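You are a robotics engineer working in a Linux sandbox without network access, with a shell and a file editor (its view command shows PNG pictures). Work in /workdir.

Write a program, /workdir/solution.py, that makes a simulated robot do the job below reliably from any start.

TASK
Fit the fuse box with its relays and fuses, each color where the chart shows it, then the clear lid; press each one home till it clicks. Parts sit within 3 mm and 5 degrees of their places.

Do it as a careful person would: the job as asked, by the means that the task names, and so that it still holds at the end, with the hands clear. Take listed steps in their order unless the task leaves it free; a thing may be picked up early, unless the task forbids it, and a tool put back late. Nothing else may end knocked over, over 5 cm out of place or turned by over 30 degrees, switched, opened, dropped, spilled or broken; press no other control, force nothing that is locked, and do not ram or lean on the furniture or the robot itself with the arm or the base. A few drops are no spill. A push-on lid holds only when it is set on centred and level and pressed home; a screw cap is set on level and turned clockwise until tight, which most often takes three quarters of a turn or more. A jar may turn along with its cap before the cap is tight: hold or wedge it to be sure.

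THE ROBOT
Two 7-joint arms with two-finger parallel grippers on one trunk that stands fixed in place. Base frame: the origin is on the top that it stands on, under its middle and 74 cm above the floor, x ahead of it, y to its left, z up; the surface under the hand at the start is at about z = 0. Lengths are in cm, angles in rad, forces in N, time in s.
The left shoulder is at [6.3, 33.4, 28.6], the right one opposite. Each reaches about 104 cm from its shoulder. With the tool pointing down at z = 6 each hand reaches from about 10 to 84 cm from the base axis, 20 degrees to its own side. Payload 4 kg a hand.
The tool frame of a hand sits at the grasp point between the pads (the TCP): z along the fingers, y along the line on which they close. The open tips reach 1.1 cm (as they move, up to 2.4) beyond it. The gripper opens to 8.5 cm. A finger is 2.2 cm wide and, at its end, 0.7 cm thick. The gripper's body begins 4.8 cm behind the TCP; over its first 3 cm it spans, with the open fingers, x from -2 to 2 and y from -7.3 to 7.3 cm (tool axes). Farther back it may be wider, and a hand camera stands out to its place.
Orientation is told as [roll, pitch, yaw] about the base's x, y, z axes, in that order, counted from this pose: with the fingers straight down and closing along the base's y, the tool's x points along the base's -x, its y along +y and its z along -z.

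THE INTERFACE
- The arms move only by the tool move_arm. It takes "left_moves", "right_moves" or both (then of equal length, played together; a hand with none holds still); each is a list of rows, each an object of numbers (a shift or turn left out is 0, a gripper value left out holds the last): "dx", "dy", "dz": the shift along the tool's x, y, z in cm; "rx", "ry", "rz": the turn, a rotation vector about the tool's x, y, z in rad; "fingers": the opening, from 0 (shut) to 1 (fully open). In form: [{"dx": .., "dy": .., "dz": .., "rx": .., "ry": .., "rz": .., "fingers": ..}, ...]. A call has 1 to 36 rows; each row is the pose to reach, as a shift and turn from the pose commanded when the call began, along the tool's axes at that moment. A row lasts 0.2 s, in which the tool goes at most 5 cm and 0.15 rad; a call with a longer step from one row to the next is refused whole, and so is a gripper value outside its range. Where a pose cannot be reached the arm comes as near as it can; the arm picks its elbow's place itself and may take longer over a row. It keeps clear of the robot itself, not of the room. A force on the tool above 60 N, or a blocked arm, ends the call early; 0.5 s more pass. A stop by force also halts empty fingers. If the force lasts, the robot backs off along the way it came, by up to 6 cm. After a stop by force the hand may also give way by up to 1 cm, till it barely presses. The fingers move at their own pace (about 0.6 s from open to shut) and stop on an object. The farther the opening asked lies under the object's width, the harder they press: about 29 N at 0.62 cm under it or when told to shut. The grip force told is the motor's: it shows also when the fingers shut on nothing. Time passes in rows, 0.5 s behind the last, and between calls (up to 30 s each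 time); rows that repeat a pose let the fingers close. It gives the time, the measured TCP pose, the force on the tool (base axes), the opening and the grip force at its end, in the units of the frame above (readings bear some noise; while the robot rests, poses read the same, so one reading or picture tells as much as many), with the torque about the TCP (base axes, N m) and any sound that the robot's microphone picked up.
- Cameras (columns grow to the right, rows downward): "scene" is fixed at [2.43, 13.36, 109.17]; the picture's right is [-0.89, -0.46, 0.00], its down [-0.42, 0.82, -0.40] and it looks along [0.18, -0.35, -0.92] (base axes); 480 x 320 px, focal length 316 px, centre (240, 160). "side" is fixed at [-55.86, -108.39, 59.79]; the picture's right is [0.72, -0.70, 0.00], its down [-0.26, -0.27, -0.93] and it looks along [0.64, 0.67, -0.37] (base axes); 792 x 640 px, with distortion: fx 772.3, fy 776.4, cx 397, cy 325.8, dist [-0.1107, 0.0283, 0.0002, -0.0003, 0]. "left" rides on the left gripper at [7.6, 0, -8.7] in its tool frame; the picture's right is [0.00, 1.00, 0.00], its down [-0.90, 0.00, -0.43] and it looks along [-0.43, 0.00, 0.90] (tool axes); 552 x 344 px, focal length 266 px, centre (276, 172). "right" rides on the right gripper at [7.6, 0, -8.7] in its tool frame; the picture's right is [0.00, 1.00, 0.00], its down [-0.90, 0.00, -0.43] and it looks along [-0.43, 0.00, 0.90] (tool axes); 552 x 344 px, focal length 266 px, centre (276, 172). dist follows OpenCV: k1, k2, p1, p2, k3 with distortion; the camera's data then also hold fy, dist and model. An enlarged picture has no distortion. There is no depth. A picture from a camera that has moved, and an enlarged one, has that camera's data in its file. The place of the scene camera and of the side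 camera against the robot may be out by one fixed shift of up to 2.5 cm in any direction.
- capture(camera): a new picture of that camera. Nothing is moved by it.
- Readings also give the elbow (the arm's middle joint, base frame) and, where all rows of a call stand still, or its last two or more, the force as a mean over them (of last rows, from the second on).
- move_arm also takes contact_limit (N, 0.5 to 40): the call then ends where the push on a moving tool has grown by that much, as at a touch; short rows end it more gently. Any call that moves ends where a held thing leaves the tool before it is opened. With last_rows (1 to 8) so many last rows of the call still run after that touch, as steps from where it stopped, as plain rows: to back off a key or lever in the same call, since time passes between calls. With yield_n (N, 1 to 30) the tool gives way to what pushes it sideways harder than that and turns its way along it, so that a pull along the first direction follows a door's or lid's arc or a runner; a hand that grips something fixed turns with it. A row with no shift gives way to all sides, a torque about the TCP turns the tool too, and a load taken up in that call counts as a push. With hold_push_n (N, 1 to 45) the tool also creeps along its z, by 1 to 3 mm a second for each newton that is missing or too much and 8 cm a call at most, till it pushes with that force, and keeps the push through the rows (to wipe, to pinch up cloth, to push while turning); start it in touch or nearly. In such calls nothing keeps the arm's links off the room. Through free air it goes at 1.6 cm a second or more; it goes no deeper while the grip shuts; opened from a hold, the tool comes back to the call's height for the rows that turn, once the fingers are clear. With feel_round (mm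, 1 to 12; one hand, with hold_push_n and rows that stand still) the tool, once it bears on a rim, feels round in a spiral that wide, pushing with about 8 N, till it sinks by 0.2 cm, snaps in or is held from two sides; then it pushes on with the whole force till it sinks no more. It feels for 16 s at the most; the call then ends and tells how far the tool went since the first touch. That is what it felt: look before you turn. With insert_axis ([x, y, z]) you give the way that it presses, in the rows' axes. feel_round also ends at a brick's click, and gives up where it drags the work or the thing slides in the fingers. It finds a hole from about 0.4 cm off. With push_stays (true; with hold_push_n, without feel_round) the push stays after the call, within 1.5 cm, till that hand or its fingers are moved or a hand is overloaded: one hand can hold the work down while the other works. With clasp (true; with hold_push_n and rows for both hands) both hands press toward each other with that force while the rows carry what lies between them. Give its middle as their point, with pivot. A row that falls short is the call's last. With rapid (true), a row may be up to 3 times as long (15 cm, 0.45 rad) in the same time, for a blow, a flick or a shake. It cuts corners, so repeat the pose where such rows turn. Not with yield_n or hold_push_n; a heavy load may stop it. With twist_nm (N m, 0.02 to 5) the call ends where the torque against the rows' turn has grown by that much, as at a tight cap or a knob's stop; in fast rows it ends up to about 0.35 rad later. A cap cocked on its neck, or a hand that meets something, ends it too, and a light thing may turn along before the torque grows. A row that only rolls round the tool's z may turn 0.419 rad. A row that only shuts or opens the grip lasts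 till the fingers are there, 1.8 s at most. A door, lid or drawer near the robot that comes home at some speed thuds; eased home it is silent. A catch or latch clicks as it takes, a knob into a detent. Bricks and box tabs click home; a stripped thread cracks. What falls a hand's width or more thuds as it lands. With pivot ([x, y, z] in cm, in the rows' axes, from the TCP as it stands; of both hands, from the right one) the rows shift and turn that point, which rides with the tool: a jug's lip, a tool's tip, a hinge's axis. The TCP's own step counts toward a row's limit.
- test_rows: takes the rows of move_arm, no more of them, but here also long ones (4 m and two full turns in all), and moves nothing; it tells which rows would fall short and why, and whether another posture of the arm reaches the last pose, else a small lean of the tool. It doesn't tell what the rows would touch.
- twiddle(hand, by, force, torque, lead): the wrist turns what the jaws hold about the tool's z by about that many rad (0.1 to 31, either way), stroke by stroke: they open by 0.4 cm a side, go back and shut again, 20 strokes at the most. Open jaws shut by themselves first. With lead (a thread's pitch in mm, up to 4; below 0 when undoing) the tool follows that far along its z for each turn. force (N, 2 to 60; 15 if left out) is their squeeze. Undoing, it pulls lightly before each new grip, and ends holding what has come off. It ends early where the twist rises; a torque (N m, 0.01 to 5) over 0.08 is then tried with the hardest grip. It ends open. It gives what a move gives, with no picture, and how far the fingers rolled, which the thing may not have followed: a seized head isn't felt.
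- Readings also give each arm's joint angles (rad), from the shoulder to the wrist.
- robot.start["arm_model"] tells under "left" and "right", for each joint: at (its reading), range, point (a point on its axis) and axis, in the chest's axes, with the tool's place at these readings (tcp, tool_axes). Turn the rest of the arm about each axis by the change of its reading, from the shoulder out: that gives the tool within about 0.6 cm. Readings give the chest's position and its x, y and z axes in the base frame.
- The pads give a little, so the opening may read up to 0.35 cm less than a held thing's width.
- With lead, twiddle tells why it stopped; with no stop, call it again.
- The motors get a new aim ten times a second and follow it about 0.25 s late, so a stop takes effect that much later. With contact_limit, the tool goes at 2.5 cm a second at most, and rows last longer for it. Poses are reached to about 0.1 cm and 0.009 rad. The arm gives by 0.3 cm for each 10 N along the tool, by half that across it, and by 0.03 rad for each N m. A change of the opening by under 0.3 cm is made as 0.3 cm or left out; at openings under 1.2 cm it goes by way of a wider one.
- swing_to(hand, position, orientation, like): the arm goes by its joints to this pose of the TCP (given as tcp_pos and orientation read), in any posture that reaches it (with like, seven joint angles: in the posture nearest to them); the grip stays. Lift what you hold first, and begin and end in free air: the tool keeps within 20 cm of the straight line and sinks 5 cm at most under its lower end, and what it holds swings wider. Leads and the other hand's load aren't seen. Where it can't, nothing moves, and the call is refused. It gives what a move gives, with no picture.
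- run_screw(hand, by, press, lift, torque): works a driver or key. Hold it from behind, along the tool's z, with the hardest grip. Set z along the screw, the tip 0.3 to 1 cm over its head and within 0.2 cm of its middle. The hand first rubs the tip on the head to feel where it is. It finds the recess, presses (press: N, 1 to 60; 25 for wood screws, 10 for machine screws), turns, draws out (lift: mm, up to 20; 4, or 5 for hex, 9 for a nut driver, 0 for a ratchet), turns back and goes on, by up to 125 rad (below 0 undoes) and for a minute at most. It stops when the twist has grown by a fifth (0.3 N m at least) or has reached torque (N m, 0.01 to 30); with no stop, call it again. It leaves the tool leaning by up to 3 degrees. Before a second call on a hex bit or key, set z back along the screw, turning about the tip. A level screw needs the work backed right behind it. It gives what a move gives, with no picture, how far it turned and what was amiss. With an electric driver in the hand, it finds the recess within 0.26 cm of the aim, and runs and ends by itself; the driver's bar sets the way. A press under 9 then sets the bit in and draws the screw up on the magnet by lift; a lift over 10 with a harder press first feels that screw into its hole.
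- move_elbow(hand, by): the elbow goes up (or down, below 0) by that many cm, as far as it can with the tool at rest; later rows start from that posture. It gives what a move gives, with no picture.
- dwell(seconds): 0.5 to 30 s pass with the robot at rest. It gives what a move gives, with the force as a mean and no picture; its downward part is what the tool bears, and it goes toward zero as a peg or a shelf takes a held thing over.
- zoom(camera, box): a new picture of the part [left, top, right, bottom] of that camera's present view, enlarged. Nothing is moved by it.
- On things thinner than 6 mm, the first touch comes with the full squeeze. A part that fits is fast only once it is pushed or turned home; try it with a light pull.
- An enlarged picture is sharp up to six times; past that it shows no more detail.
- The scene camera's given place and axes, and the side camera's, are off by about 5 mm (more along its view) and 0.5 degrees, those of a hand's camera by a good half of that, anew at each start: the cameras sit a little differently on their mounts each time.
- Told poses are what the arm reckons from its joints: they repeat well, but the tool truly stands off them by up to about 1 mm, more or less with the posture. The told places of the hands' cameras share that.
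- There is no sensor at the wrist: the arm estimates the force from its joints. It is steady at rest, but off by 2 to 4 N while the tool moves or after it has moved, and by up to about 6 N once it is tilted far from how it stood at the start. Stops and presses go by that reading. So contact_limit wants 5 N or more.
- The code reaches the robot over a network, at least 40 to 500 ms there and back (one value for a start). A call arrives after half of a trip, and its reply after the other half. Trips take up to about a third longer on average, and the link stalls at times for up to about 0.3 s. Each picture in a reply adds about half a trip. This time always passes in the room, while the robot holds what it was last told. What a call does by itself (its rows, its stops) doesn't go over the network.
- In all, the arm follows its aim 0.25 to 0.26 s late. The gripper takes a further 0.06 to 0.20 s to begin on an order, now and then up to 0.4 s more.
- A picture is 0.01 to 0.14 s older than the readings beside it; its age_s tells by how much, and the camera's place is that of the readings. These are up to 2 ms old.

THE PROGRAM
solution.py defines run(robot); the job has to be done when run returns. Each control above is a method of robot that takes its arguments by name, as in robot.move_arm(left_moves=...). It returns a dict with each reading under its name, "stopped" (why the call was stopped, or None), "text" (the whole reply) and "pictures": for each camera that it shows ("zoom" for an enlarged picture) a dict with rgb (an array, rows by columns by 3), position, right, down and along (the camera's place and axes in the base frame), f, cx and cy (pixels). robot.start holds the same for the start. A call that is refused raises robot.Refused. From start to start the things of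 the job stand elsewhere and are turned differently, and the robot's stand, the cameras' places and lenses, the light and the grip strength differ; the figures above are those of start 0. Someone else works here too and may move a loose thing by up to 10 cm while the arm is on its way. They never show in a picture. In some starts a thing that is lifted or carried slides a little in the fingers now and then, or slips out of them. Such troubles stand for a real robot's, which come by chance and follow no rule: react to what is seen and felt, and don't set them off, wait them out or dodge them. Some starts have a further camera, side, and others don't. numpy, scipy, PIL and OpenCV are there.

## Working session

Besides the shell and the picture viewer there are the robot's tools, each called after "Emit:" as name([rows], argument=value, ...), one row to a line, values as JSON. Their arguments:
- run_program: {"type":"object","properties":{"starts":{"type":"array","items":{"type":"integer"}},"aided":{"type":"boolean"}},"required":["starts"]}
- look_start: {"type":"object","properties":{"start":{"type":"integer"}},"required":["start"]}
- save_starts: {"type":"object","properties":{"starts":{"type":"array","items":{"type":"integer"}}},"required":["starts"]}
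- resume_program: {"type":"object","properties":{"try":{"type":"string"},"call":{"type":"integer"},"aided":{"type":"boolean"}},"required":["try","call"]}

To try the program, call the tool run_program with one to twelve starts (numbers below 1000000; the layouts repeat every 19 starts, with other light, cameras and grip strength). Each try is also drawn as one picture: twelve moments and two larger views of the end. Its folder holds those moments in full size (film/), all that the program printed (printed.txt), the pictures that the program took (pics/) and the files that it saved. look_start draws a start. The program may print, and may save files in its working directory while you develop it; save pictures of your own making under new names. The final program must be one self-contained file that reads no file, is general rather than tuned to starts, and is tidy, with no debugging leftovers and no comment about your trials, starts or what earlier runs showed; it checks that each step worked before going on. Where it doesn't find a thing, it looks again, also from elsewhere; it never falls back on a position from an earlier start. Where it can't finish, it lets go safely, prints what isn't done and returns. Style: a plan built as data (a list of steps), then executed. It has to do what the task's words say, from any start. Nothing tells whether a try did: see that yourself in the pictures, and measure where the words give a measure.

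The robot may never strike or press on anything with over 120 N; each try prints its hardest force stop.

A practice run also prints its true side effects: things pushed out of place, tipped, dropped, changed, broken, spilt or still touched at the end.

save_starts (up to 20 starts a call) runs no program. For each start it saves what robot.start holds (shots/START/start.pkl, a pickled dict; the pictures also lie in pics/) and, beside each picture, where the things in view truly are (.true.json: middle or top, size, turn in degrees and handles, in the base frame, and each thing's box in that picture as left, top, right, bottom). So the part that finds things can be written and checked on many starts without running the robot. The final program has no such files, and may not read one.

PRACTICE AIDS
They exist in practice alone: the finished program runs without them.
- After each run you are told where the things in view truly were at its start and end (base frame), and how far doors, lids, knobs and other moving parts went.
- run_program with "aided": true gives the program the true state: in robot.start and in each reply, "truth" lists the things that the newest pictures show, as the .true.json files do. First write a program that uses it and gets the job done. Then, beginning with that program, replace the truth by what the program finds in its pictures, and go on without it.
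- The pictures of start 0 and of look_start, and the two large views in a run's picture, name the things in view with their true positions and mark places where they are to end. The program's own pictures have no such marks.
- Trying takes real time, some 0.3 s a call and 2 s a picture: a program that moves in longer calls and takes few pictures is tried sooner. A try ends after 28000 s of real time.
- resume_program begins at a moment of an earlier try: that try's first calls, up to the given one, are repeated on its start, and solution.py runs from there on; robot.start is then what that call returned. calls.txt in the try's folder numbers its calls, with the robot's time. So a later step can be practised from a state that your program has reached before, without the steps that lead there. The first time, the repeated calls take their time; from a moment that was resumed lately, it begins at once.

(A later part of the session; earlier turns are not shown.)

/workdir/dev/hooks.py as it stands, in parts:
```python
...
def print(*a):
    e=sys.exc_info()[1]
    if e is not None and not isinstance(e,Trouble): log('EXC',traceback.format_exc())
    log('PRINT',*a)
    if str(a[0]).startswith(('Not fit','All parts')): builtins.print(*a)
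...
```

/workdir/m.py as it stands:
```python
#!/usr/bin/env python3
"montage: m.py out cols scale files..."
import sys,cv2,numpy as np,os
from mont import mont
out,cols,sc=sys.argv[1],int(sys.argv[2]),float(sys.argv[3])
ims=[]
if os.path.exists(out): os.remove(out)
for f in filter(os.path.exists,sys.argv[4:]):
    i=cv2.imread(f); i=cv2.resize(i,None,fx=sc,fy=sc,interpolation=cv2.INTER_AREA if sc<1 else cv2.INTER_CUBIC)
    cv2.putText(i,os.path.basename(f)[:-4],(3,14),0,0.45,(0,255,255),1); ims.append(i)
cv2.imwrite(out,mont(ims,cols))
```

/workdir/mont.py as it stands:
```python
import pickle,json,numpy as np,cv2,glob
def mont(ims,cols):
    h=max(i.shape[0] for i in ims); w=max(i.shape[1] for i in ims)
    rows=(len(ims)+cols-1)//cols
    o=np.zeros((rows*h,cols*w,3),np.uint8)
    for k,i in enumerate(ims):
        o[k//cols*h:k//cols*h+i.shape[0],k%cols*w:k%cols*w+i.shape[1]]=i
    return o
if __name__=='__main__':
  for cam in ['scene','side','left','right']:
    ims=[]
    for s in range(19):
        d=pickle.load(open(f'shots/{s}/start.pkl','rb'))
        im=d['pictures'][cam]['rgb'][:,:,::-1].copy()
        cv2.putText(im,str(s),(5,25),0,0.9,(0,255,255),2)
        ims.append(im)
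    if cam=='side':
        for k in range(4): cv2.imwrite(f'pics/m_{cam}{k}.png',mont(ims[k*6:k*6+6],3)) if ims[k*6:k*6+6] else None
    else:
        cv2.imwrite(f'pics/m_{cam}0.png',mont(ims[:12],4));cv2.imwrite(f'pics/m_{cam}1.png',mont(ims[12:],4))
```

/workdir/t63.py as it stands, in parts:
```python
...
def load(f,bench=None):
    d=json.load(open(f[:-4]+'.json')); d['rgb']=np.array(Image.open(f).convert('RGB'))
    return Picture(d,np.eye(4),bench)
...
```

View /workdir/pics/fuse.png

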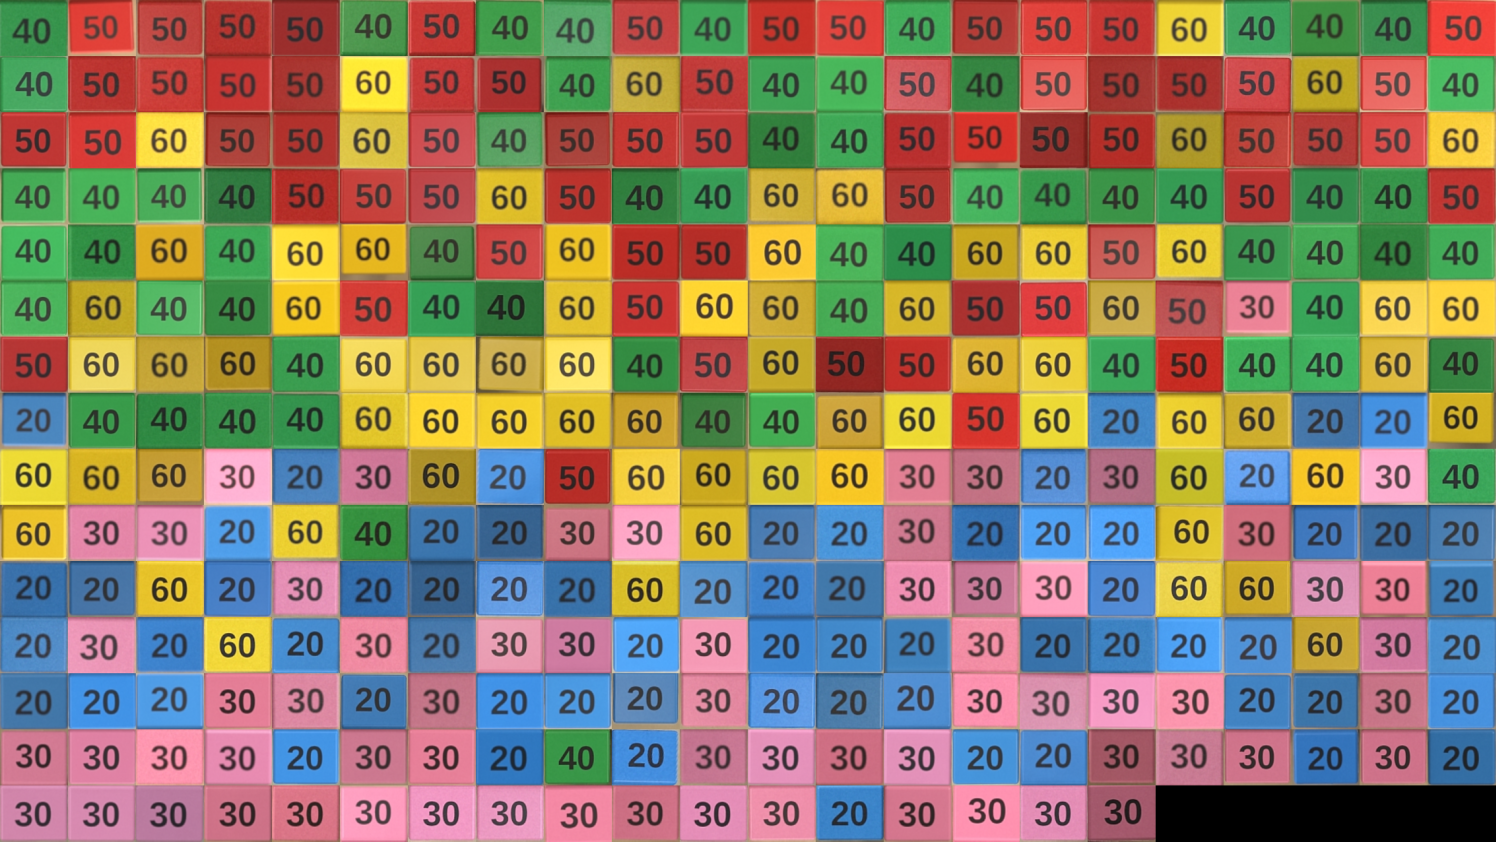

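View /workdir/pics/relay.png

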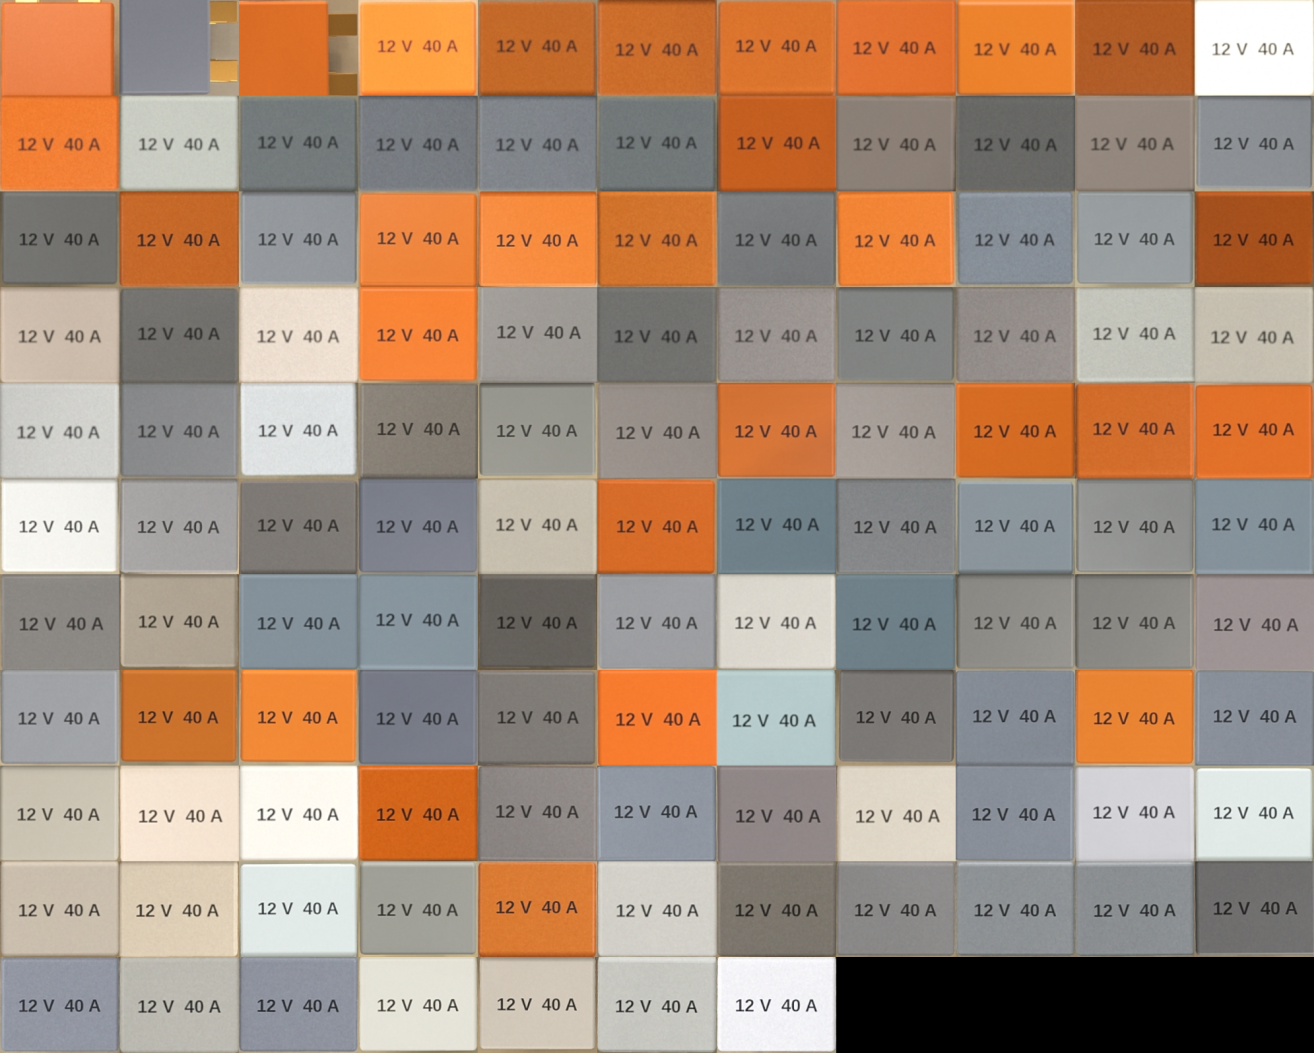

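```bash
cd /workdir && d=runs/029_start125/pics; python3 m.py pics/a.png 2 1 $d/976_zoom.png $d/979_zoom.png $d/983_zoom.png $d/998_zoom.png; sed -n 1,279p src/e_place.py
```

```text
# ---------------------------------------------------------------------------- the workplace

STAND_OFF = 7.5
WORK_SPAN = 61


@dataclass(eq=False)
class Thing:
    """A loose part or the lid.  Until it is measured, only its rough place is known.

    sought: it was found while its colour was missing; dubious: a close look did not show it.
    """

    colour: str
    frame: np.ndarray
    measured: bool = False
    looks: list = field(default_factory=list)
    moves: int = 0
    mishaps: int = 0
    sought: bool = False
    dubious: bool = False

    def __str__(self):
        return "lid" if self.kind is LID else f"{self.colour} {self.kind.name}"

    @property
    def kind(self):
        return KIND_OF[self.colour]

    @property
    def position(self):
        return self.frame[:3, 3]

    @property
    def upright(self):
        return self.measured and self.frame[2, 2] > 0.9

    @property
    def bottom(self):
        return self.frame[2, 3] - np.abs(self.frame[2, :3]) @ self.kind.half - self.kind.pins * self.upright

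    def blocks(self):
        half, pins = self.kind.half, self.kind.pins
        if self.kind is LID:
            return [(self.frame, half), (self.frame @ shift(z=-half[2] - pins / 2), (*LID_HALF, pins / 2))]
        if self.measured:
            return [(self.frame @ shift(z=-pins / 2), (half[0], half[1], half[2] + pins / 2))]
        width = half[2] + pins / 2 + 0.3
        return [(shift(*self.frame[:3, 3]), (width, width, half[1] + 0.2))]


# What a hand holds: the thing, the grasp, and the opening at which the fingers stopped.
Load = namedtuple("Load", "hand thing grasp opening")


def load_balls(kind, held):
    """Balls that cover a thing held at a pose in the tool frame."""
    half, bottom = np.array(kind.half) - 0.4, 0.4 - kind.half[2] - kind.pins
    if kind is LID:
        points = np.vstack([rim(*LID_HALF, 2.5, z) for z in (bottom, -1.3)] + [spread(7, 4, 3.5, -1.3)])
    else:
        points = np.vstack([corners(half), corners(half)[::2] * (1, 1, 0) + (0, 0, bottom)])
    return np.column_stack([carry(held, points), np.full(len(points), 0.5)])


class Workplace:
    """What is known to stand where, and the moves through free air between it."""

    def __init__(self, rig):
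        self.rig, self.rng = rig, np.random.default_rng(0)
        self.box = self.chart = None
        self.doubt = 3.5
        self.loose, self.fitted, self.load = [], {}, None
        self.familiar = {hand: [] for hand in HANDS}
        self.bound_for, self.shunned = None, []
        self.fence_in(turn("z", np.pi / 2), 0)

    def fence_in(self, frame, span):
        """Fence the arms in along a frame's x, where walls may stand: to a span, or the room they began in."""
        arms, inverse = self.rig.arms.values(), np.linalg.inv(frame)
        balls = [arm.balls(arm.home, hand_balls(FULL_OPENING)) for arm in arms]
        along = carry(inverse, np.vstack([centres[0] for centres, _ in balls] + [arm.shoulder for arm in arms]))[:, 0]
        radii = np.concatenate([radii for _, radii in balls] + [(20, 20)])
        self.fence = [(frame @ shift(x=side * (max(span, (side * along + radii).max()) + 50)), (50, 200, 200))
                      for side in (-1, 1)]
        self.rest = {hand: self.rest_posture(arm) for hand, arm in self.rig.arms.items()}

    def rest_posture(self, arm):
        """Folded up over its own socket and turned outward as far as the fence allows."""
        outward = np.sign(arm.shoulder[1])
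        postures = np.array([(angle * outward, -0.25, 0, 1.85, 0, np.pi - 1.6, 1.5 * outward)
                             for angle in (0.9, 0.7, 0.5, 0.3)]) * arm.signs
        return postures[(Space(arm, [], self.fence, [], hand_balls(5)).clearance(postures) > 2.3).argmax()]

    def box_blocks(self):
        if self.box is None:
            return []
        blocks = [(self.box @ shift(z=DECK / 2), np.array([BOX_HALF[0] + 0.15, BOX_HALF[1] + 0.15, DECK / 2])),
                  (self.box @ shift(z=0.6), np.array([13.2, 1.8, 0.65]))]
        return [(frame, half + self.doubt) for frame, half in blocks]

    def chart_blocks(self):
        if self.chart is None:
            return []
        return [(self.chart @ CHART_FACE @ shift(y=-1, z=-7), np.array([21.3, 16.3, 7.3]) + self.doubt)]

    def fitted_blocks(self, colour=None):
        """The fitted things; with a colour, only those that look like it."""
        return [block for thing in self.fitted.values() for block in thing.blocks()
                if colour is None or family(thing.colour) == family(colour)]

    def lid_blocks(self):
        return [block for thing in self.loose if thing.kind is LID for block in thing.blocks()]

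    def blocks(self, without=None):
        """All that stands on the bench, as (pose, half sizes)."""
        return (self.fence + MAST_BLOCKS + self.box_blocks() + self.chart_blocks() + self.fitted_blocks()
                + [block for thing in self.loose if thing is not without for block in thing.blocks()])

    def carried(self):
        """The held thing, where it is now."""
        hand, thing, grasp, _ = self.load
        return Thing(thing.colour, self.rig.tool(hand) @ grasp.held, True)

    def on_box(self, point, margin=0.0):
        return (np.abs(carry(np.linalg.inv(self.box), point)[:2]) < np.add(BOX_HALF, margin)).all()

    def strays(self):
        """The loose things that lie on the box."""
        return [thing for thing in self.loose if self.on_box(thing.position) and thing.position[2] > DECK]

    def in_work_area(self, point, wide=False):
        """Whether a point lies within the fence, between the robot's footing and the chart's back."""
        return (point[0] > (-13 if wide else -4) and carry(np.linalg.inv(self.chart), point)[1] < 12
                and all(block_distance(point, block) > 0 for block in self.fence))

    def free_spots(self, room, without):
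        """Spots on the bench between robot, box and chart with so much room, and the room each has."""
        anchors = np.vstack([[arm.shoulder for arm in self.rig.arms.values()], np.zeros(3),
                             carry(self.box, corners((22, 14, 0))), carry(self.chart, corners((21, 9, 0)))])
        hull = cv2.convexHull(np.float32(anchors[:, :2]))
        spots = spread(51, 60, 3) + (51, 0, 0)
        spots = spots[[cv2.pointPolygonTest(hull, (x, y), True) > 1 for x, y, _ in spots]]
        gaps = np.min([block_distance(spots + UP, block) for block in self.blocks(without) + self.unseen_blocks()]
                      + [rod_distance(spots + UP, *rod) - 7 for rod in self.fixed_rods()], 0)
        return spots[gaps > room], gaps[gaps > room]

    def unseen_blocks(self):
        """Where the hands keep high because what stands there is not known."""
        if self.chart is None:
            return [(shift(), (200, 200, 27.5))]
        line = max([0] + [carry(np.linalg.inv(self.chart), t.frame[:3, 3])[1] for t in self.loose])
        return [(self.chart @ shift(y=line + 64), (150, 50, 12)), (self.chart @ shift(y=line + 74), (150, 50, 32))]

    def fixed_rods(self):
        """The mast and the arms' columns."""
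        return MAST_RODS + [arm.rods(self.rest[hand])[0] for hand, arm in self.rig.arms.items()]

    def other_rods(self, hand, resting=True):
        other = HANDS[1 - HANDS.index(hand)]
        return MAST_RODS + self.rig.arms[other].rods(self.rest[other] if resting else self.rig.joints(other))

    def space(self, hand, opening=None, load=None, without=None, resting=True):
        """An arm's free space with an opening and a load (kind, held); with the present ones if none is given."""
        if opening is None:
            opening = self.rig.opening(hand)
            if self.load and self.load.hand == hand:
                load = self.load.thing.kind, self.load.grasp.held
        balls = hand_balls(opening)
        if load is not None:
            balls = np.vstack([balls, load_balls(*load)])
        return Space(self.rig.arms[hand], self.other_rods(hand, resting), self.blocks(without),
                     self.unseen_blocks(), balls)

    def travel(self, hand, joints):
        """Take an arm to a posture, the other arm resting; tells whether a way was found."""
        self.park(HANDS[1 - HANDS.index(hand)])
        self.bound_for = hand, joints
        return self.follow_route(hand, joints, self.space(hand))

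    def route(self, hand, start, goal, space):
        """The postures on a way between two others, or None; they are kept as hints for later ways."""
        route = space.route(start, goal, np.array(self.familiar[hand] + [self.rest[hand]]), self.rng)
        if route is not None:
            self.familiar[hand] = (self.familiar[hand] + [start, *route[:-1]])[-20:]
        return route

    def follow_route(self, hand, joints, space):
        route = self.route(hand, self.rig.joints(hand), joints, space)
        for posture in [] if route is None else route:
            before = self.rig.joints(hand)
            if np.abs(posture - before).max() > 0.004:
                try:
                    self.rig.swing(hand, posture)
                except Trouble:
                    self.rig.swing(hand, before)
                    raise
        return route is not None

    def park(self, hand):
        arm, joints = self.rig.arms[hand], self.rig.joints(hand)
        if np.abs(arm.forward(joints)[1] - arm.forward(self.rest[hand])[1]).max() > 3:
            if not self.follow_route(hand, self.rest[hand], self.space(hand, resting=False)):
                raise Trouble(f"the {hand} arm finds no way to its rest")

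    def effort(self, hand, joints):
        """A measure of the way from the present posture, counting a change of arms."""
        other = HANDS[1 - HANDS.index(hand)]
        way = np.abs(joints - self.rig.joints(hand)) * (1, 1, 0.7, 1, 0.7, 0.7, 0.5)
        change = np.abs(self.rest[other] - self.rig.joints(other))[:4].max()
        return 0.5 * (way.max(1) + change) + self.aversion(hand, joints)

    def shun(self):
        """Mark the posture last gone to as one that led to trouble, so that the next try differs."""
        if self.bound_for:
            hand, posture = self.bound_for
            self.shunned = self.shunned[-11:] + [(hand, posture, self.rig.arms[hand].forward(posture)[0][0])]
        self.bound_for = None

    def aversion(self, hand, joints):
        """The cost of postures that are like a shunned one, or that bring the fingers to the same place."""
        cost, tools = 0.0, self.rig.arms[hand].forward(joints)[0] if self.shunned else None
        for other, posture, tool in self.shunned:
            cost += 2.0 * (other == hand) * np.clip(2 - np.abs(joints - posture).max(1) / 0.35, 0, 1)
            cost += 1.5 * ((np.abs((tools * tool).sum(1)[:, 1:3]).min(1) > 0.99)
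                           & (np.linalg.norm((tools - tool)[:, :3, 3], axis=1) < 0.5))
        return cost

    def trouble_spots(self):
        return [carry(tool, (0, 0, STAND_OFF)) for _, _, tool in self.shunned]

    def reach(self, targets, costs, hands=HANDS):
        """Take the hand that does it most easily to one of some poses; gives that hand."""
        choices = []
        for hand in hands:
            index, joints, strain = self.rig.arms[hand].postures(targets, (0.0, -0.6, 0.6))
            total = costs[index] + strain + self.effort(hand, joints)
            order = np.argsort(total)[:400]
            if len(order):
                order = order[self.space(hand).clearance(joints[order]) > 1.5]
            choices += [(total[i], hand, joints[i]) for i in order[:6]]
        for _, hand, joints in sorted(choices, key=lambda choice: choice[0]):
            if self.travel(hand, joints):
                return hand
        raise Trouble("no hand gets to where it should look from")

    def view(self, point, distance, cost, size=0.0, without=None):
        """Aim a hand camera at a point; cost rates the unit vectors from the point to the camera."""
        sights = [turn("z", azimuth) @ turn("y", tilt) for tilt in np.arange(0.05, 1.2, 0.2)
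                  for azimuth in np.arange(0, 2 * np.pi, np.pi / (8 if tilt > 0.1 else 1))]
        outward = np.array([sight[:3, 2] for sight in sights])
        starts = point + rim(size, size, size or 1)
        eyes = point + distance * outward
        lines = starts[:, None, None] + np.linspace(0.04, 0.8, 30)[:, None] * (eyes[:, None] - starts[:, None, None])
        gaps = [block_distance(lines, block) for block in self.blocks(without)]
        gaps += [rod_distance(lines, *rod) for rod in self.fixed_rods()]
        costs = cost(outward) + 8 * (np.min(gaps, 0).min(2) < 0).mean(0)
        best = np.argsort(costs)[:45]
        rolls = np.arange(0, 2 * np.pi, np.pi / 6)
        mounts = np.array([shift(z=distance) @ DOWN @ turn("z", roll) @ turn("x", -0.12) @ np.linalg.inv(CAMERA)
                           for roll in rolls])
        targets = np.concatenate([shift(*point) @ sights[i] @ mounts for i in best])
        return self.reach(targets, np.repeat(costs[best], len(rolls)))

    def photo(self, camera, point=None, radius=None, wide=None):
        """A picture in which the pixels that the robot itself covers are marked hidden."""
        picture = self.rig.shoot(camera, point, radius, wide)
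        rods = list(MAST_RODS)
        for hand, arm in self.rig.arms.items():
            rods += arm.rods(self.rig.joints(hand))[:3 if hand == camera else 5]
        picture.hidden = picture.cover_rods(rods) | picture.cover_blocks(MAST_BLOCKS)
        if camera in HANDS:
            for points in finger_hulls(self.rig.opening(camera)):
                picture.hidden |= picture.cover(carry(self.rig.tool(camera), points))
        if self.load:
            picture.hidden |= picture.cover_blocks(self.carried().blocks(), 0.3)
        if self.box is not None:
            picture.mark_deck(self.box)
        return picture
```

View /workdir/pics/a.png

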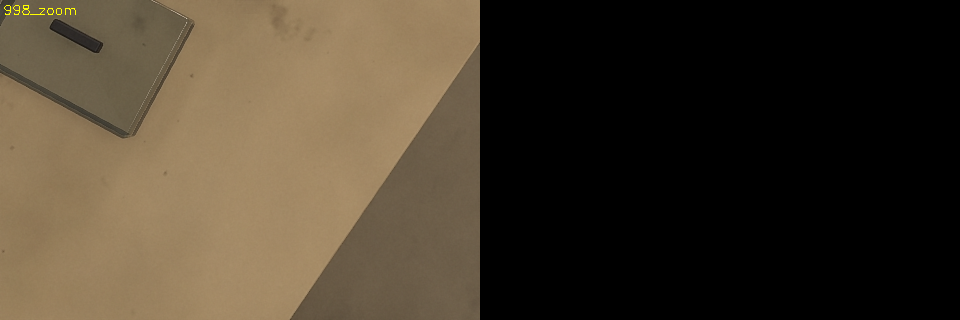

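```bash
cd /workdir && d=runs/029_start125/pics; l=$(ls $d | grep zoom.png | sort -n | tail -6 | sed "s|^|$d/|"); echo $l; python3 m.py pics/a.png 3 1 $l
```

```text
runs/029_start125/pics/1036_zoom.png runs/029_start125/pics/1044_zoom.png runs/029_start125/pics/1047_zoom.png runs/029_start125/pics/1051_zoom.png runs/029_start125/pics/1067_zoom.png runs/029_start125/pics/1074_zoom.png
```

View /workdir/pics/a.png

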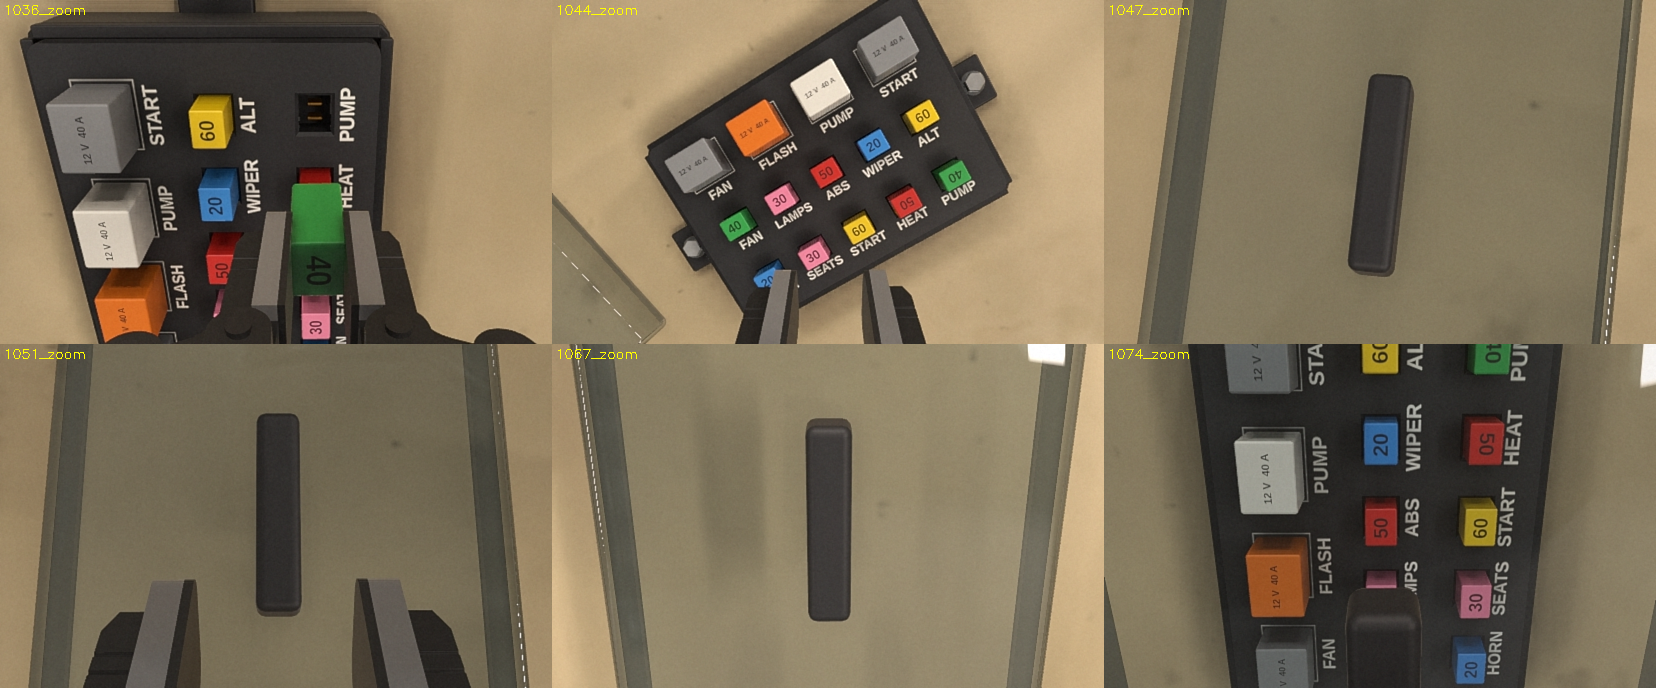

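```bash
cd /workdir && cat dev/r6.py; ls -d runs/026*; for d in runs/026_start*; do echo == $d; grep -n -E "DROP|PRINT|STEP fit the lid|heard (thud|pop)|heard" $d/log.txt | tail -12 | cut -c1-170; done
```

```text
LEFT=[3]; DR=[None]
@hook(Worker,'set_in')
def _(old,self,socket,goal):
    place,rig=self.place,self.rig; hand,thing,grasp,_=place.load
    if DR[0] is None: DR[0]=np.random.default_rng(int(abs(place.box[0,3])*1e5))
    rng=DR[0]
    if socket.kind is not LID or not LEFT[0]: return old()
    LEFT[0]-=1; T=rig.tool(hand); amp=(.1,12,4)[LEFT[0]]
    for _ in range(30):
        t=shift(*rng.uniform(-amp,amp,2),-rng.choice([0,3,6]))@T@turn('z',rng.uniform(-1,1)*amp*.05)
        j,ok=rig.arms[hand].follow(t,rig.joints(hand))
        if ok[0] and place.space(hand).clearance(j)[0]>.1: break
    else: return old()
    rig.glide(hand,[t]); rig.grip(hand,grasp.width+1); rig.call('dwell',seconds=.6); rig.glide(hand,[T]); rig.grip(hand,0); place.photo(hand); place.photo('scene')
    c=[x for x in getattr(rig,'truth',[]) if 'lid' in x['name']]
    log('DROP',thing,t[:3,3],'->',[(carry(np.linalg.inv(place.box),x['centre']).round(1).tolist(),x['tilt']) for x in c])
    raise Trouble('forced drop')
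runs/026_start77
runs/026_start78
runs/026_start81
runs/026_start82
runs/026_start91
runs/026_start92
== runs/026_start77
298:[769 2064s 1477r]   heard snap
303:[775 2073s 1482r] STEP fit the lid
310:[795 2113s 1507r] DROP lid [21.54 -7.9  23.2 ] -> [([-1.9, -7.8, 5.6], 22)]
311:[795 2113s 1507r] PRINT fit the lid: forced drop
335:[963 2462s 1772r] DROP lid [ 30.57 -15.85  20.24] -> [([8.3, -1.7, 6.0], 25)]
336:[963 2462s 1772r] PRINT fit the lid: forced drop
353:[1209 3029s 2164r]   heard thud
355:[1214 3033s 2168r] DROP lid [23.83 -8.14 23.22] -> [([-2.9, 0.6, 7.6], 10)]
356:[1214 3033s 2168r] PRINT fit the lid: forced drop
361:[1345 3297s 2357r] PRINT fit the lid: the lid is not where it was
378:[1495 3632s 2613r]   heard snap
382:[1499 3646s 2623r] PRINT All parts and the lid have clicked home.
== runs/026_start78
304:[802 2027s 1520r]   heard snap
321:[847 2154s 1606r]   heard snap
326:[853 2165s 1620r] STEP fit the lid
333:[876 2212s 1659r] DROP lid [21.76 18.68 20.22] -> [([-1.4, 7.5, 5.9], 20)]
334:[876 2212s 1659r] PRINT fit the lid: forced drop
350:[1111 2673s 2004r] DROP lid [19.51 23.81 17.26] -> [([-7.7, 3.1, 6.3], 14)]
351:[1111 2673s 2004r] PRINT fit the lid: forced drop
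366:[1350 3129s 2332r] DROP lid [18.73 17.08 17.19] -> [([-0.2, -3.3, 7.4], 16)]
367:[1350 3129s 2332r] PRINT fit the lid: forced drop
372:[1389 3169s 2374r] PRINT fit the lid: the lid is not to be made out
390:[1540 3498s 2615r]   heard snap
394:[1545 3512s 2623r] PRINT All parts and the lid have clicked home.
== runs/026_start81
318:[768 1841s 1355r] PRINT fit the lid: forced drop
326:[860 2018s 1463r] PRINT fit the lid: the lid is not where it was
342:[926 2131s 1540r]   heard thud
344:[931 2136s 1543r] DROP lid [52.23 15.6  23.25] -> [([-1.8, -8.3, 5.6], 22)]
345:[931 2136s 1543r] PRINT fit the lid: forced drop
351:[997 2252s 1626r] PRINT fit the lid: the lid is not to be made out
366:[1037 2334s 1704r]   heard thud
368:[1042 2338s 1708r] DROP lid [52.    6.19 23.18] -> [([0.0, 0.2, 6.3], 0)]
369:[1042 2338s 1708r] PRINT fit the lid: forced drop
377:[1151 2553s 1878r] PRINT fit the lid: the lid is not to be made out
393:[1288 2869s 2093r]   heard snap
396:[1292 2879s 2097r] PRINT All parts and the lid have clicked home.
== runs/026_start82
330:[840 1811s 1414r]   heard thud
333:[841 1812s 1415r] PRINT fit the lid: the left hand did not get there: stopped (left hand): the held thing left the tool; the commanded pose is now the measured one
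341:[879 1852s 1444r] DROP lid [25.63  0.16 17.21] -> [([1.7, 1.9, 6.7], 8)]
342:[879 1852s 1444r] PRINT fit the lid: forced drop
358:[1090 2251s 1747r] PRINT fit the lid: the right hand did not get there: stopped in row 5 (right hand): the held thing left the tool; the commanded pose is now the mea
367:[1135 2302s 1799r] DROP lid [33.16 -5.4  20.24] -> [([7.6, 6.6, 5.6], 22)]
368:[1135 2302s 1799r] PRINT fit the lid: forced drop
395:[1361 2724s 2128r]   heard thud
397:[1366 2727s 2131r] DROP lid [23.75  1.86 20.23] -> [([-1.0, 0.3, 6.5], 2)]
398:[1366 2727s 2131r] PRINT fit the lid: forced drop
415:[1579 3145s 2451r]   heard snap
418:[1583 3155s 2457r] PRINT All parts and the lid have clicked home.
== runs/026_start91
287:[732 1746s 1329r]   heard snap
291:[737 1750s 1333r] STEP fit the lid
298:[756 1781s 1351r] DROP lid [31.57 20.47 20.21] -> [([-5.9, 2.4, 6.4], 9)]
299:[756 1781s 1351r] PRINT fit the lid: forced drop
314:[815 1872s 1417r]   heard thud
316:[820 1876s 1420r] DROP lid [28.02 15.59 23.26] -> [([1.8, -8.2, 5.6], 22)]
317:[820 1876s 1420r] PRINT fit the lid: forced drop
340:[982 2129s 1606r]   heard thud
342:[987 2133s 1609r] DROP lid [28.82 17.08 20.22] -> [([1.0, 0.1, 6.5], 2)]
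343:[987 2133s 1609r] PRINT fit the lid: forced drop
361:[1231 2570s 1972r]   heard snap
364:[1234 2579s 1977r] PRINT All parts and the lid have clicked home.
== runs/026_start92
354:[939 2381s 1745r] PRINT fit the lid: the left hand did not get there: stopped in row 5 (left hand): the held thing left the tool; the commanded pose is now the measur
364:[981 2436s 1792r]   heard thud
366:[986 2440s 1796r] DROP lid [ 26.29 -10.04  23.21] -> [([2.4, 8.0, 5.6], 21)]
367:[986 2440s 1796r] PRINT fit the lid: forced drop
377:[1055 2560s 1882r] PRINT fit the lid: the lid is not to be made out
397:[1212 2890s 2115r] DROP lid [24.79 -1.99 17.23] -> [([-7.8, 2.5, 6.4], 15)]
398:[1212 2890s 2115r] PRINT fit the lid: forced drop
416:[1468 3414s 2480r]   heard thud
418:[1473 3418s 2483r] DROP lid [23.77 -8.23 20.21] -> [([2.4, -1.8, 6.5], 16)]
419:[1473 3418s 2483r] PRINT fit the lid: forced drop
442:[1730 3946s 2863r]   heard snap
445:[1734 3957s 2868r] PRINT All parts and the lid have clicked home.
```

```bash
cd /workdir && grep -n "heard pop\|heard .*pop" runs/026*/log.txt | cut -c1-150; grep -l -i "pop" runs/02[6-9]*/*.txt; for d in runs/026_start*; do echo == $d; grep -h -o "heard .*" $d/log.txt | sort | uniq -c; ls $d | grep -v -E "^(note|meas|lid|free|face)" | tr '\n' ' '; echo; done; sed -n 300,445p runs/026_start92/log.txt | grep -n -E "stopped|push|DROP" | cut -c1-200
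```

```text
== runs/026_start77
     15 heard snap
      1 heard thud
calls.txt film film.png log.txt pics printed.txt solution.py state0000.pkl state0006.pkl state0007.pkl state0022.pkl state0040.pkl state0044.pkl state0064.pkl state0116.pkl state0169.pkl state0209.pkl state0257.pkl state0306.pkl state0359.pkl state0409.pkl state0446.pkl state0498.pkl state0554.pkl state0591.pkl state0662.pkl state0716.pkl state0772.pkl state0775.pkl state1498.pkl 
== runs/026_start78
     15 heard snap
calls.txt film film.png log.txt pics printed.txt solution.py state0000.pkl state0004.pkl state0005.pkl state0017.pkl state0034.pkl state0040.pkl state0089.pkl state0166.pkl state0222.pkl state0282.pkl state0343.pkl state0400.pkl state0449.pkl state0499.pkl state0548.pkl state0596.pkl state0649.pkl state0699.pkl state0733.pkl state0805.pkl state0850.pkl state0853.pkl state1543.pkl 
== runs/026_start81
     15 heard snap
      2 heard thud
calls.txt film film.png log.txt pics printed.txt solution.py state0000.pkl state0004.pkl state0005.pkl state0020.pkl state0038.pkl state0045.pkl state0067.pkl state0131.pkl state0183.pkl state0240.pkl state0289.pkl state0323.pkl state0374.pkl state0409.pkl state0461.pkl state0496.pkl state0531.pkl state0596.pkl state0630.pkl state0674.pkl state0722.pkl state0725.pkl state1290.pkl 
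== runs/026_start82
     15 heard snap
      2 heard thud
calls.txt film film.png log.txt pics printed.txt solution.py state0000.pkl state0005.pkl state0006.pkl state0020.pkl state0037.pkl state0041.pkl state0060.pkl state0113.pkl state0163.pkl state0213.pkl state0261.pkl state0312.pkl state0360.pkl state0409.pkl state0448.pkl state0485.pkl state0557.pkl state0602.pkl state0652.pkl state0721.pkl state0813.pkl state0816.pkl state1581.pkl 
== runs/026_start91
     15 heard snap
      2 heard thud
calls.txt film film.png log.txt pics printed.txt solution.py state0000.pkl state0004.pkl state0005.pkl state0019.pkl state0035.pkl state0041.pkl state0066.pkl state0114.pkl state0165.pkl state0225.pkl state0279.pkl state0332.pkl state0381.pkl state0431.pkl state0468.pkl state0503.pkl state0558.pkl state0593.pkl state0633.pkl state0686.pkl state0734.pkl state0737.pkl state1233.pkl 
== runs/026_start92
     15 heard snap
      2 heard thud
calls.txt film film.png log.txt pics printed.txt solution.py state0000.pkl state0005.pkl state0006.pkl state0022.pkl state0039.pkl state0045.pkl state0080.pkl state0143.pkl state0180.pkl state0241.pkl state0291.pkl state0408.pkl state0460.pkl state0500.pkl state0547.pkl state0620.pkl state0725.pkl state0795.pkl state0864.pkl state0904.pkl state0923.pkl state0926.pkl state1732.pkl 
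17:[862 2177s 1576r]   push/feel 20 went [0.   0.03 0.59] z 6.83 w 1.66 True [-1.6, -0.7, 1.7] : the force on the tool changed
32:[902 2298s 1684r]   push/feel 20 went [-0.03 -0.01  0.69] z 6.83 w 1.66 True [0.8, 2.0, 1.7] : the force on the tool changed
42:[921 2342s 1720r]   push/feel 20 went [-0.    0.02  0.66] z 6.77 w 1.66 True [2.4, 1.3, 1.8] : the force on the tool changed
53:[939 2381s 1745r]   stopped stopped in row 5 (left hand): the held thing left the tool; the commanded pose is now the measured one
55:[939 2381s 1745r] PRINT fit the lid: the left hand did not get there: stopped in row 5 (left hand): the held thing left the tool; the commanded pose is now the measured one
67:[986 2440s 1796r] DROP lid [ 26.29 -10.04  23.21] -> [([2.4, 8.0, 5.6], 21)]
98:[1212 2890s 2115r] DROP lid [24.79 -1.99 17.23] -> [([-7.8, 2.5, 6.4], 15)]
119:[1473 3418s 2483r] DROP lid [23.77 -8.23 20.21] -> [([2.4, -1.8, 6.5], 16)]
144:[1730 3946s 2863r]   push/feel 34 went [-0.06 -0.04  0.12] z 10.11 w 1.41 True [0.9, 0.2, -2.9] : the force on the tool changed
```

```bash
cd /workdir && cat > t67.py <<'P'
import pickle,glob,re,os
for d in sorted(glob.glob('runs/026_start*')):
    fs=[f for f in glob.glob(d+'/*.pkl') if 'state' not in f]
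    seen={}
    for f in sorted(fs,key=lambda f:int(re.findall(r'(\d{4})\.pkl',f)[0])):
        tr=pickle.load(open(f,'rb')).get('truth') or []
        for t in tr:
            if t['name'].split()[-1] in('fuse','relay') and t['centre'][2]>3.8 and t['centre'][2]<5.5:
                k=(t['name'],round(t['centre'][0]),round(t['centre'][1])); v=(t['centre'][2],t['tilt'],t['foot_top_z'][1])
                if t['tilt']>=3 and seen.get(k)!=v: print(d,os.path.basename(f),k,t['centre'],t['tilt'],t['foot_top_z'],'before',seen.get(k))
                seen[k]=v
P
python3 t67.py
```

```text
runs/026_start77 note0900.pkl ('green fuse', 24, -1) [23.8, -0.9, 4.4] 7 [2.8, 5.9] before (4.2, 0, 5.7)
runs/026_start77 note0946.pkl ('green fuse', 24, -1) [23.8, -0.9, 4.4] 6 [2.8, 5.9] before (4.4, 7, 5.9)
runs/026_start82 meas1056.pkl ('green fuse', 20, -5) [19.5, -5.2, 4.3] 3 [2.8, 5.7] before None
runs/026_start91 note0760.pkl ('pink fuse', 24, 21) [24.4, 20.6, 4.3] 3 [2.8, 5.7] before None
runs/026_start91 note0843.pkl ('blue fuse', 24, 24) [24.4, 24.2, 4.3] 3 [2.8, 5.7] before (4.3, 2, 5.7)
runs/026_start92 note0254.pkl ('white relay', 29, -10) [28.6, -10.4, 4.9] 3 [3.0, 6.7] before None
runs/026_start92 note1579.pkl ('orange relay', 28, -6) [28.4, -5.6, 4.9] 5 [3.0, 6.8] before (4.8, 1, 6.7)
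```

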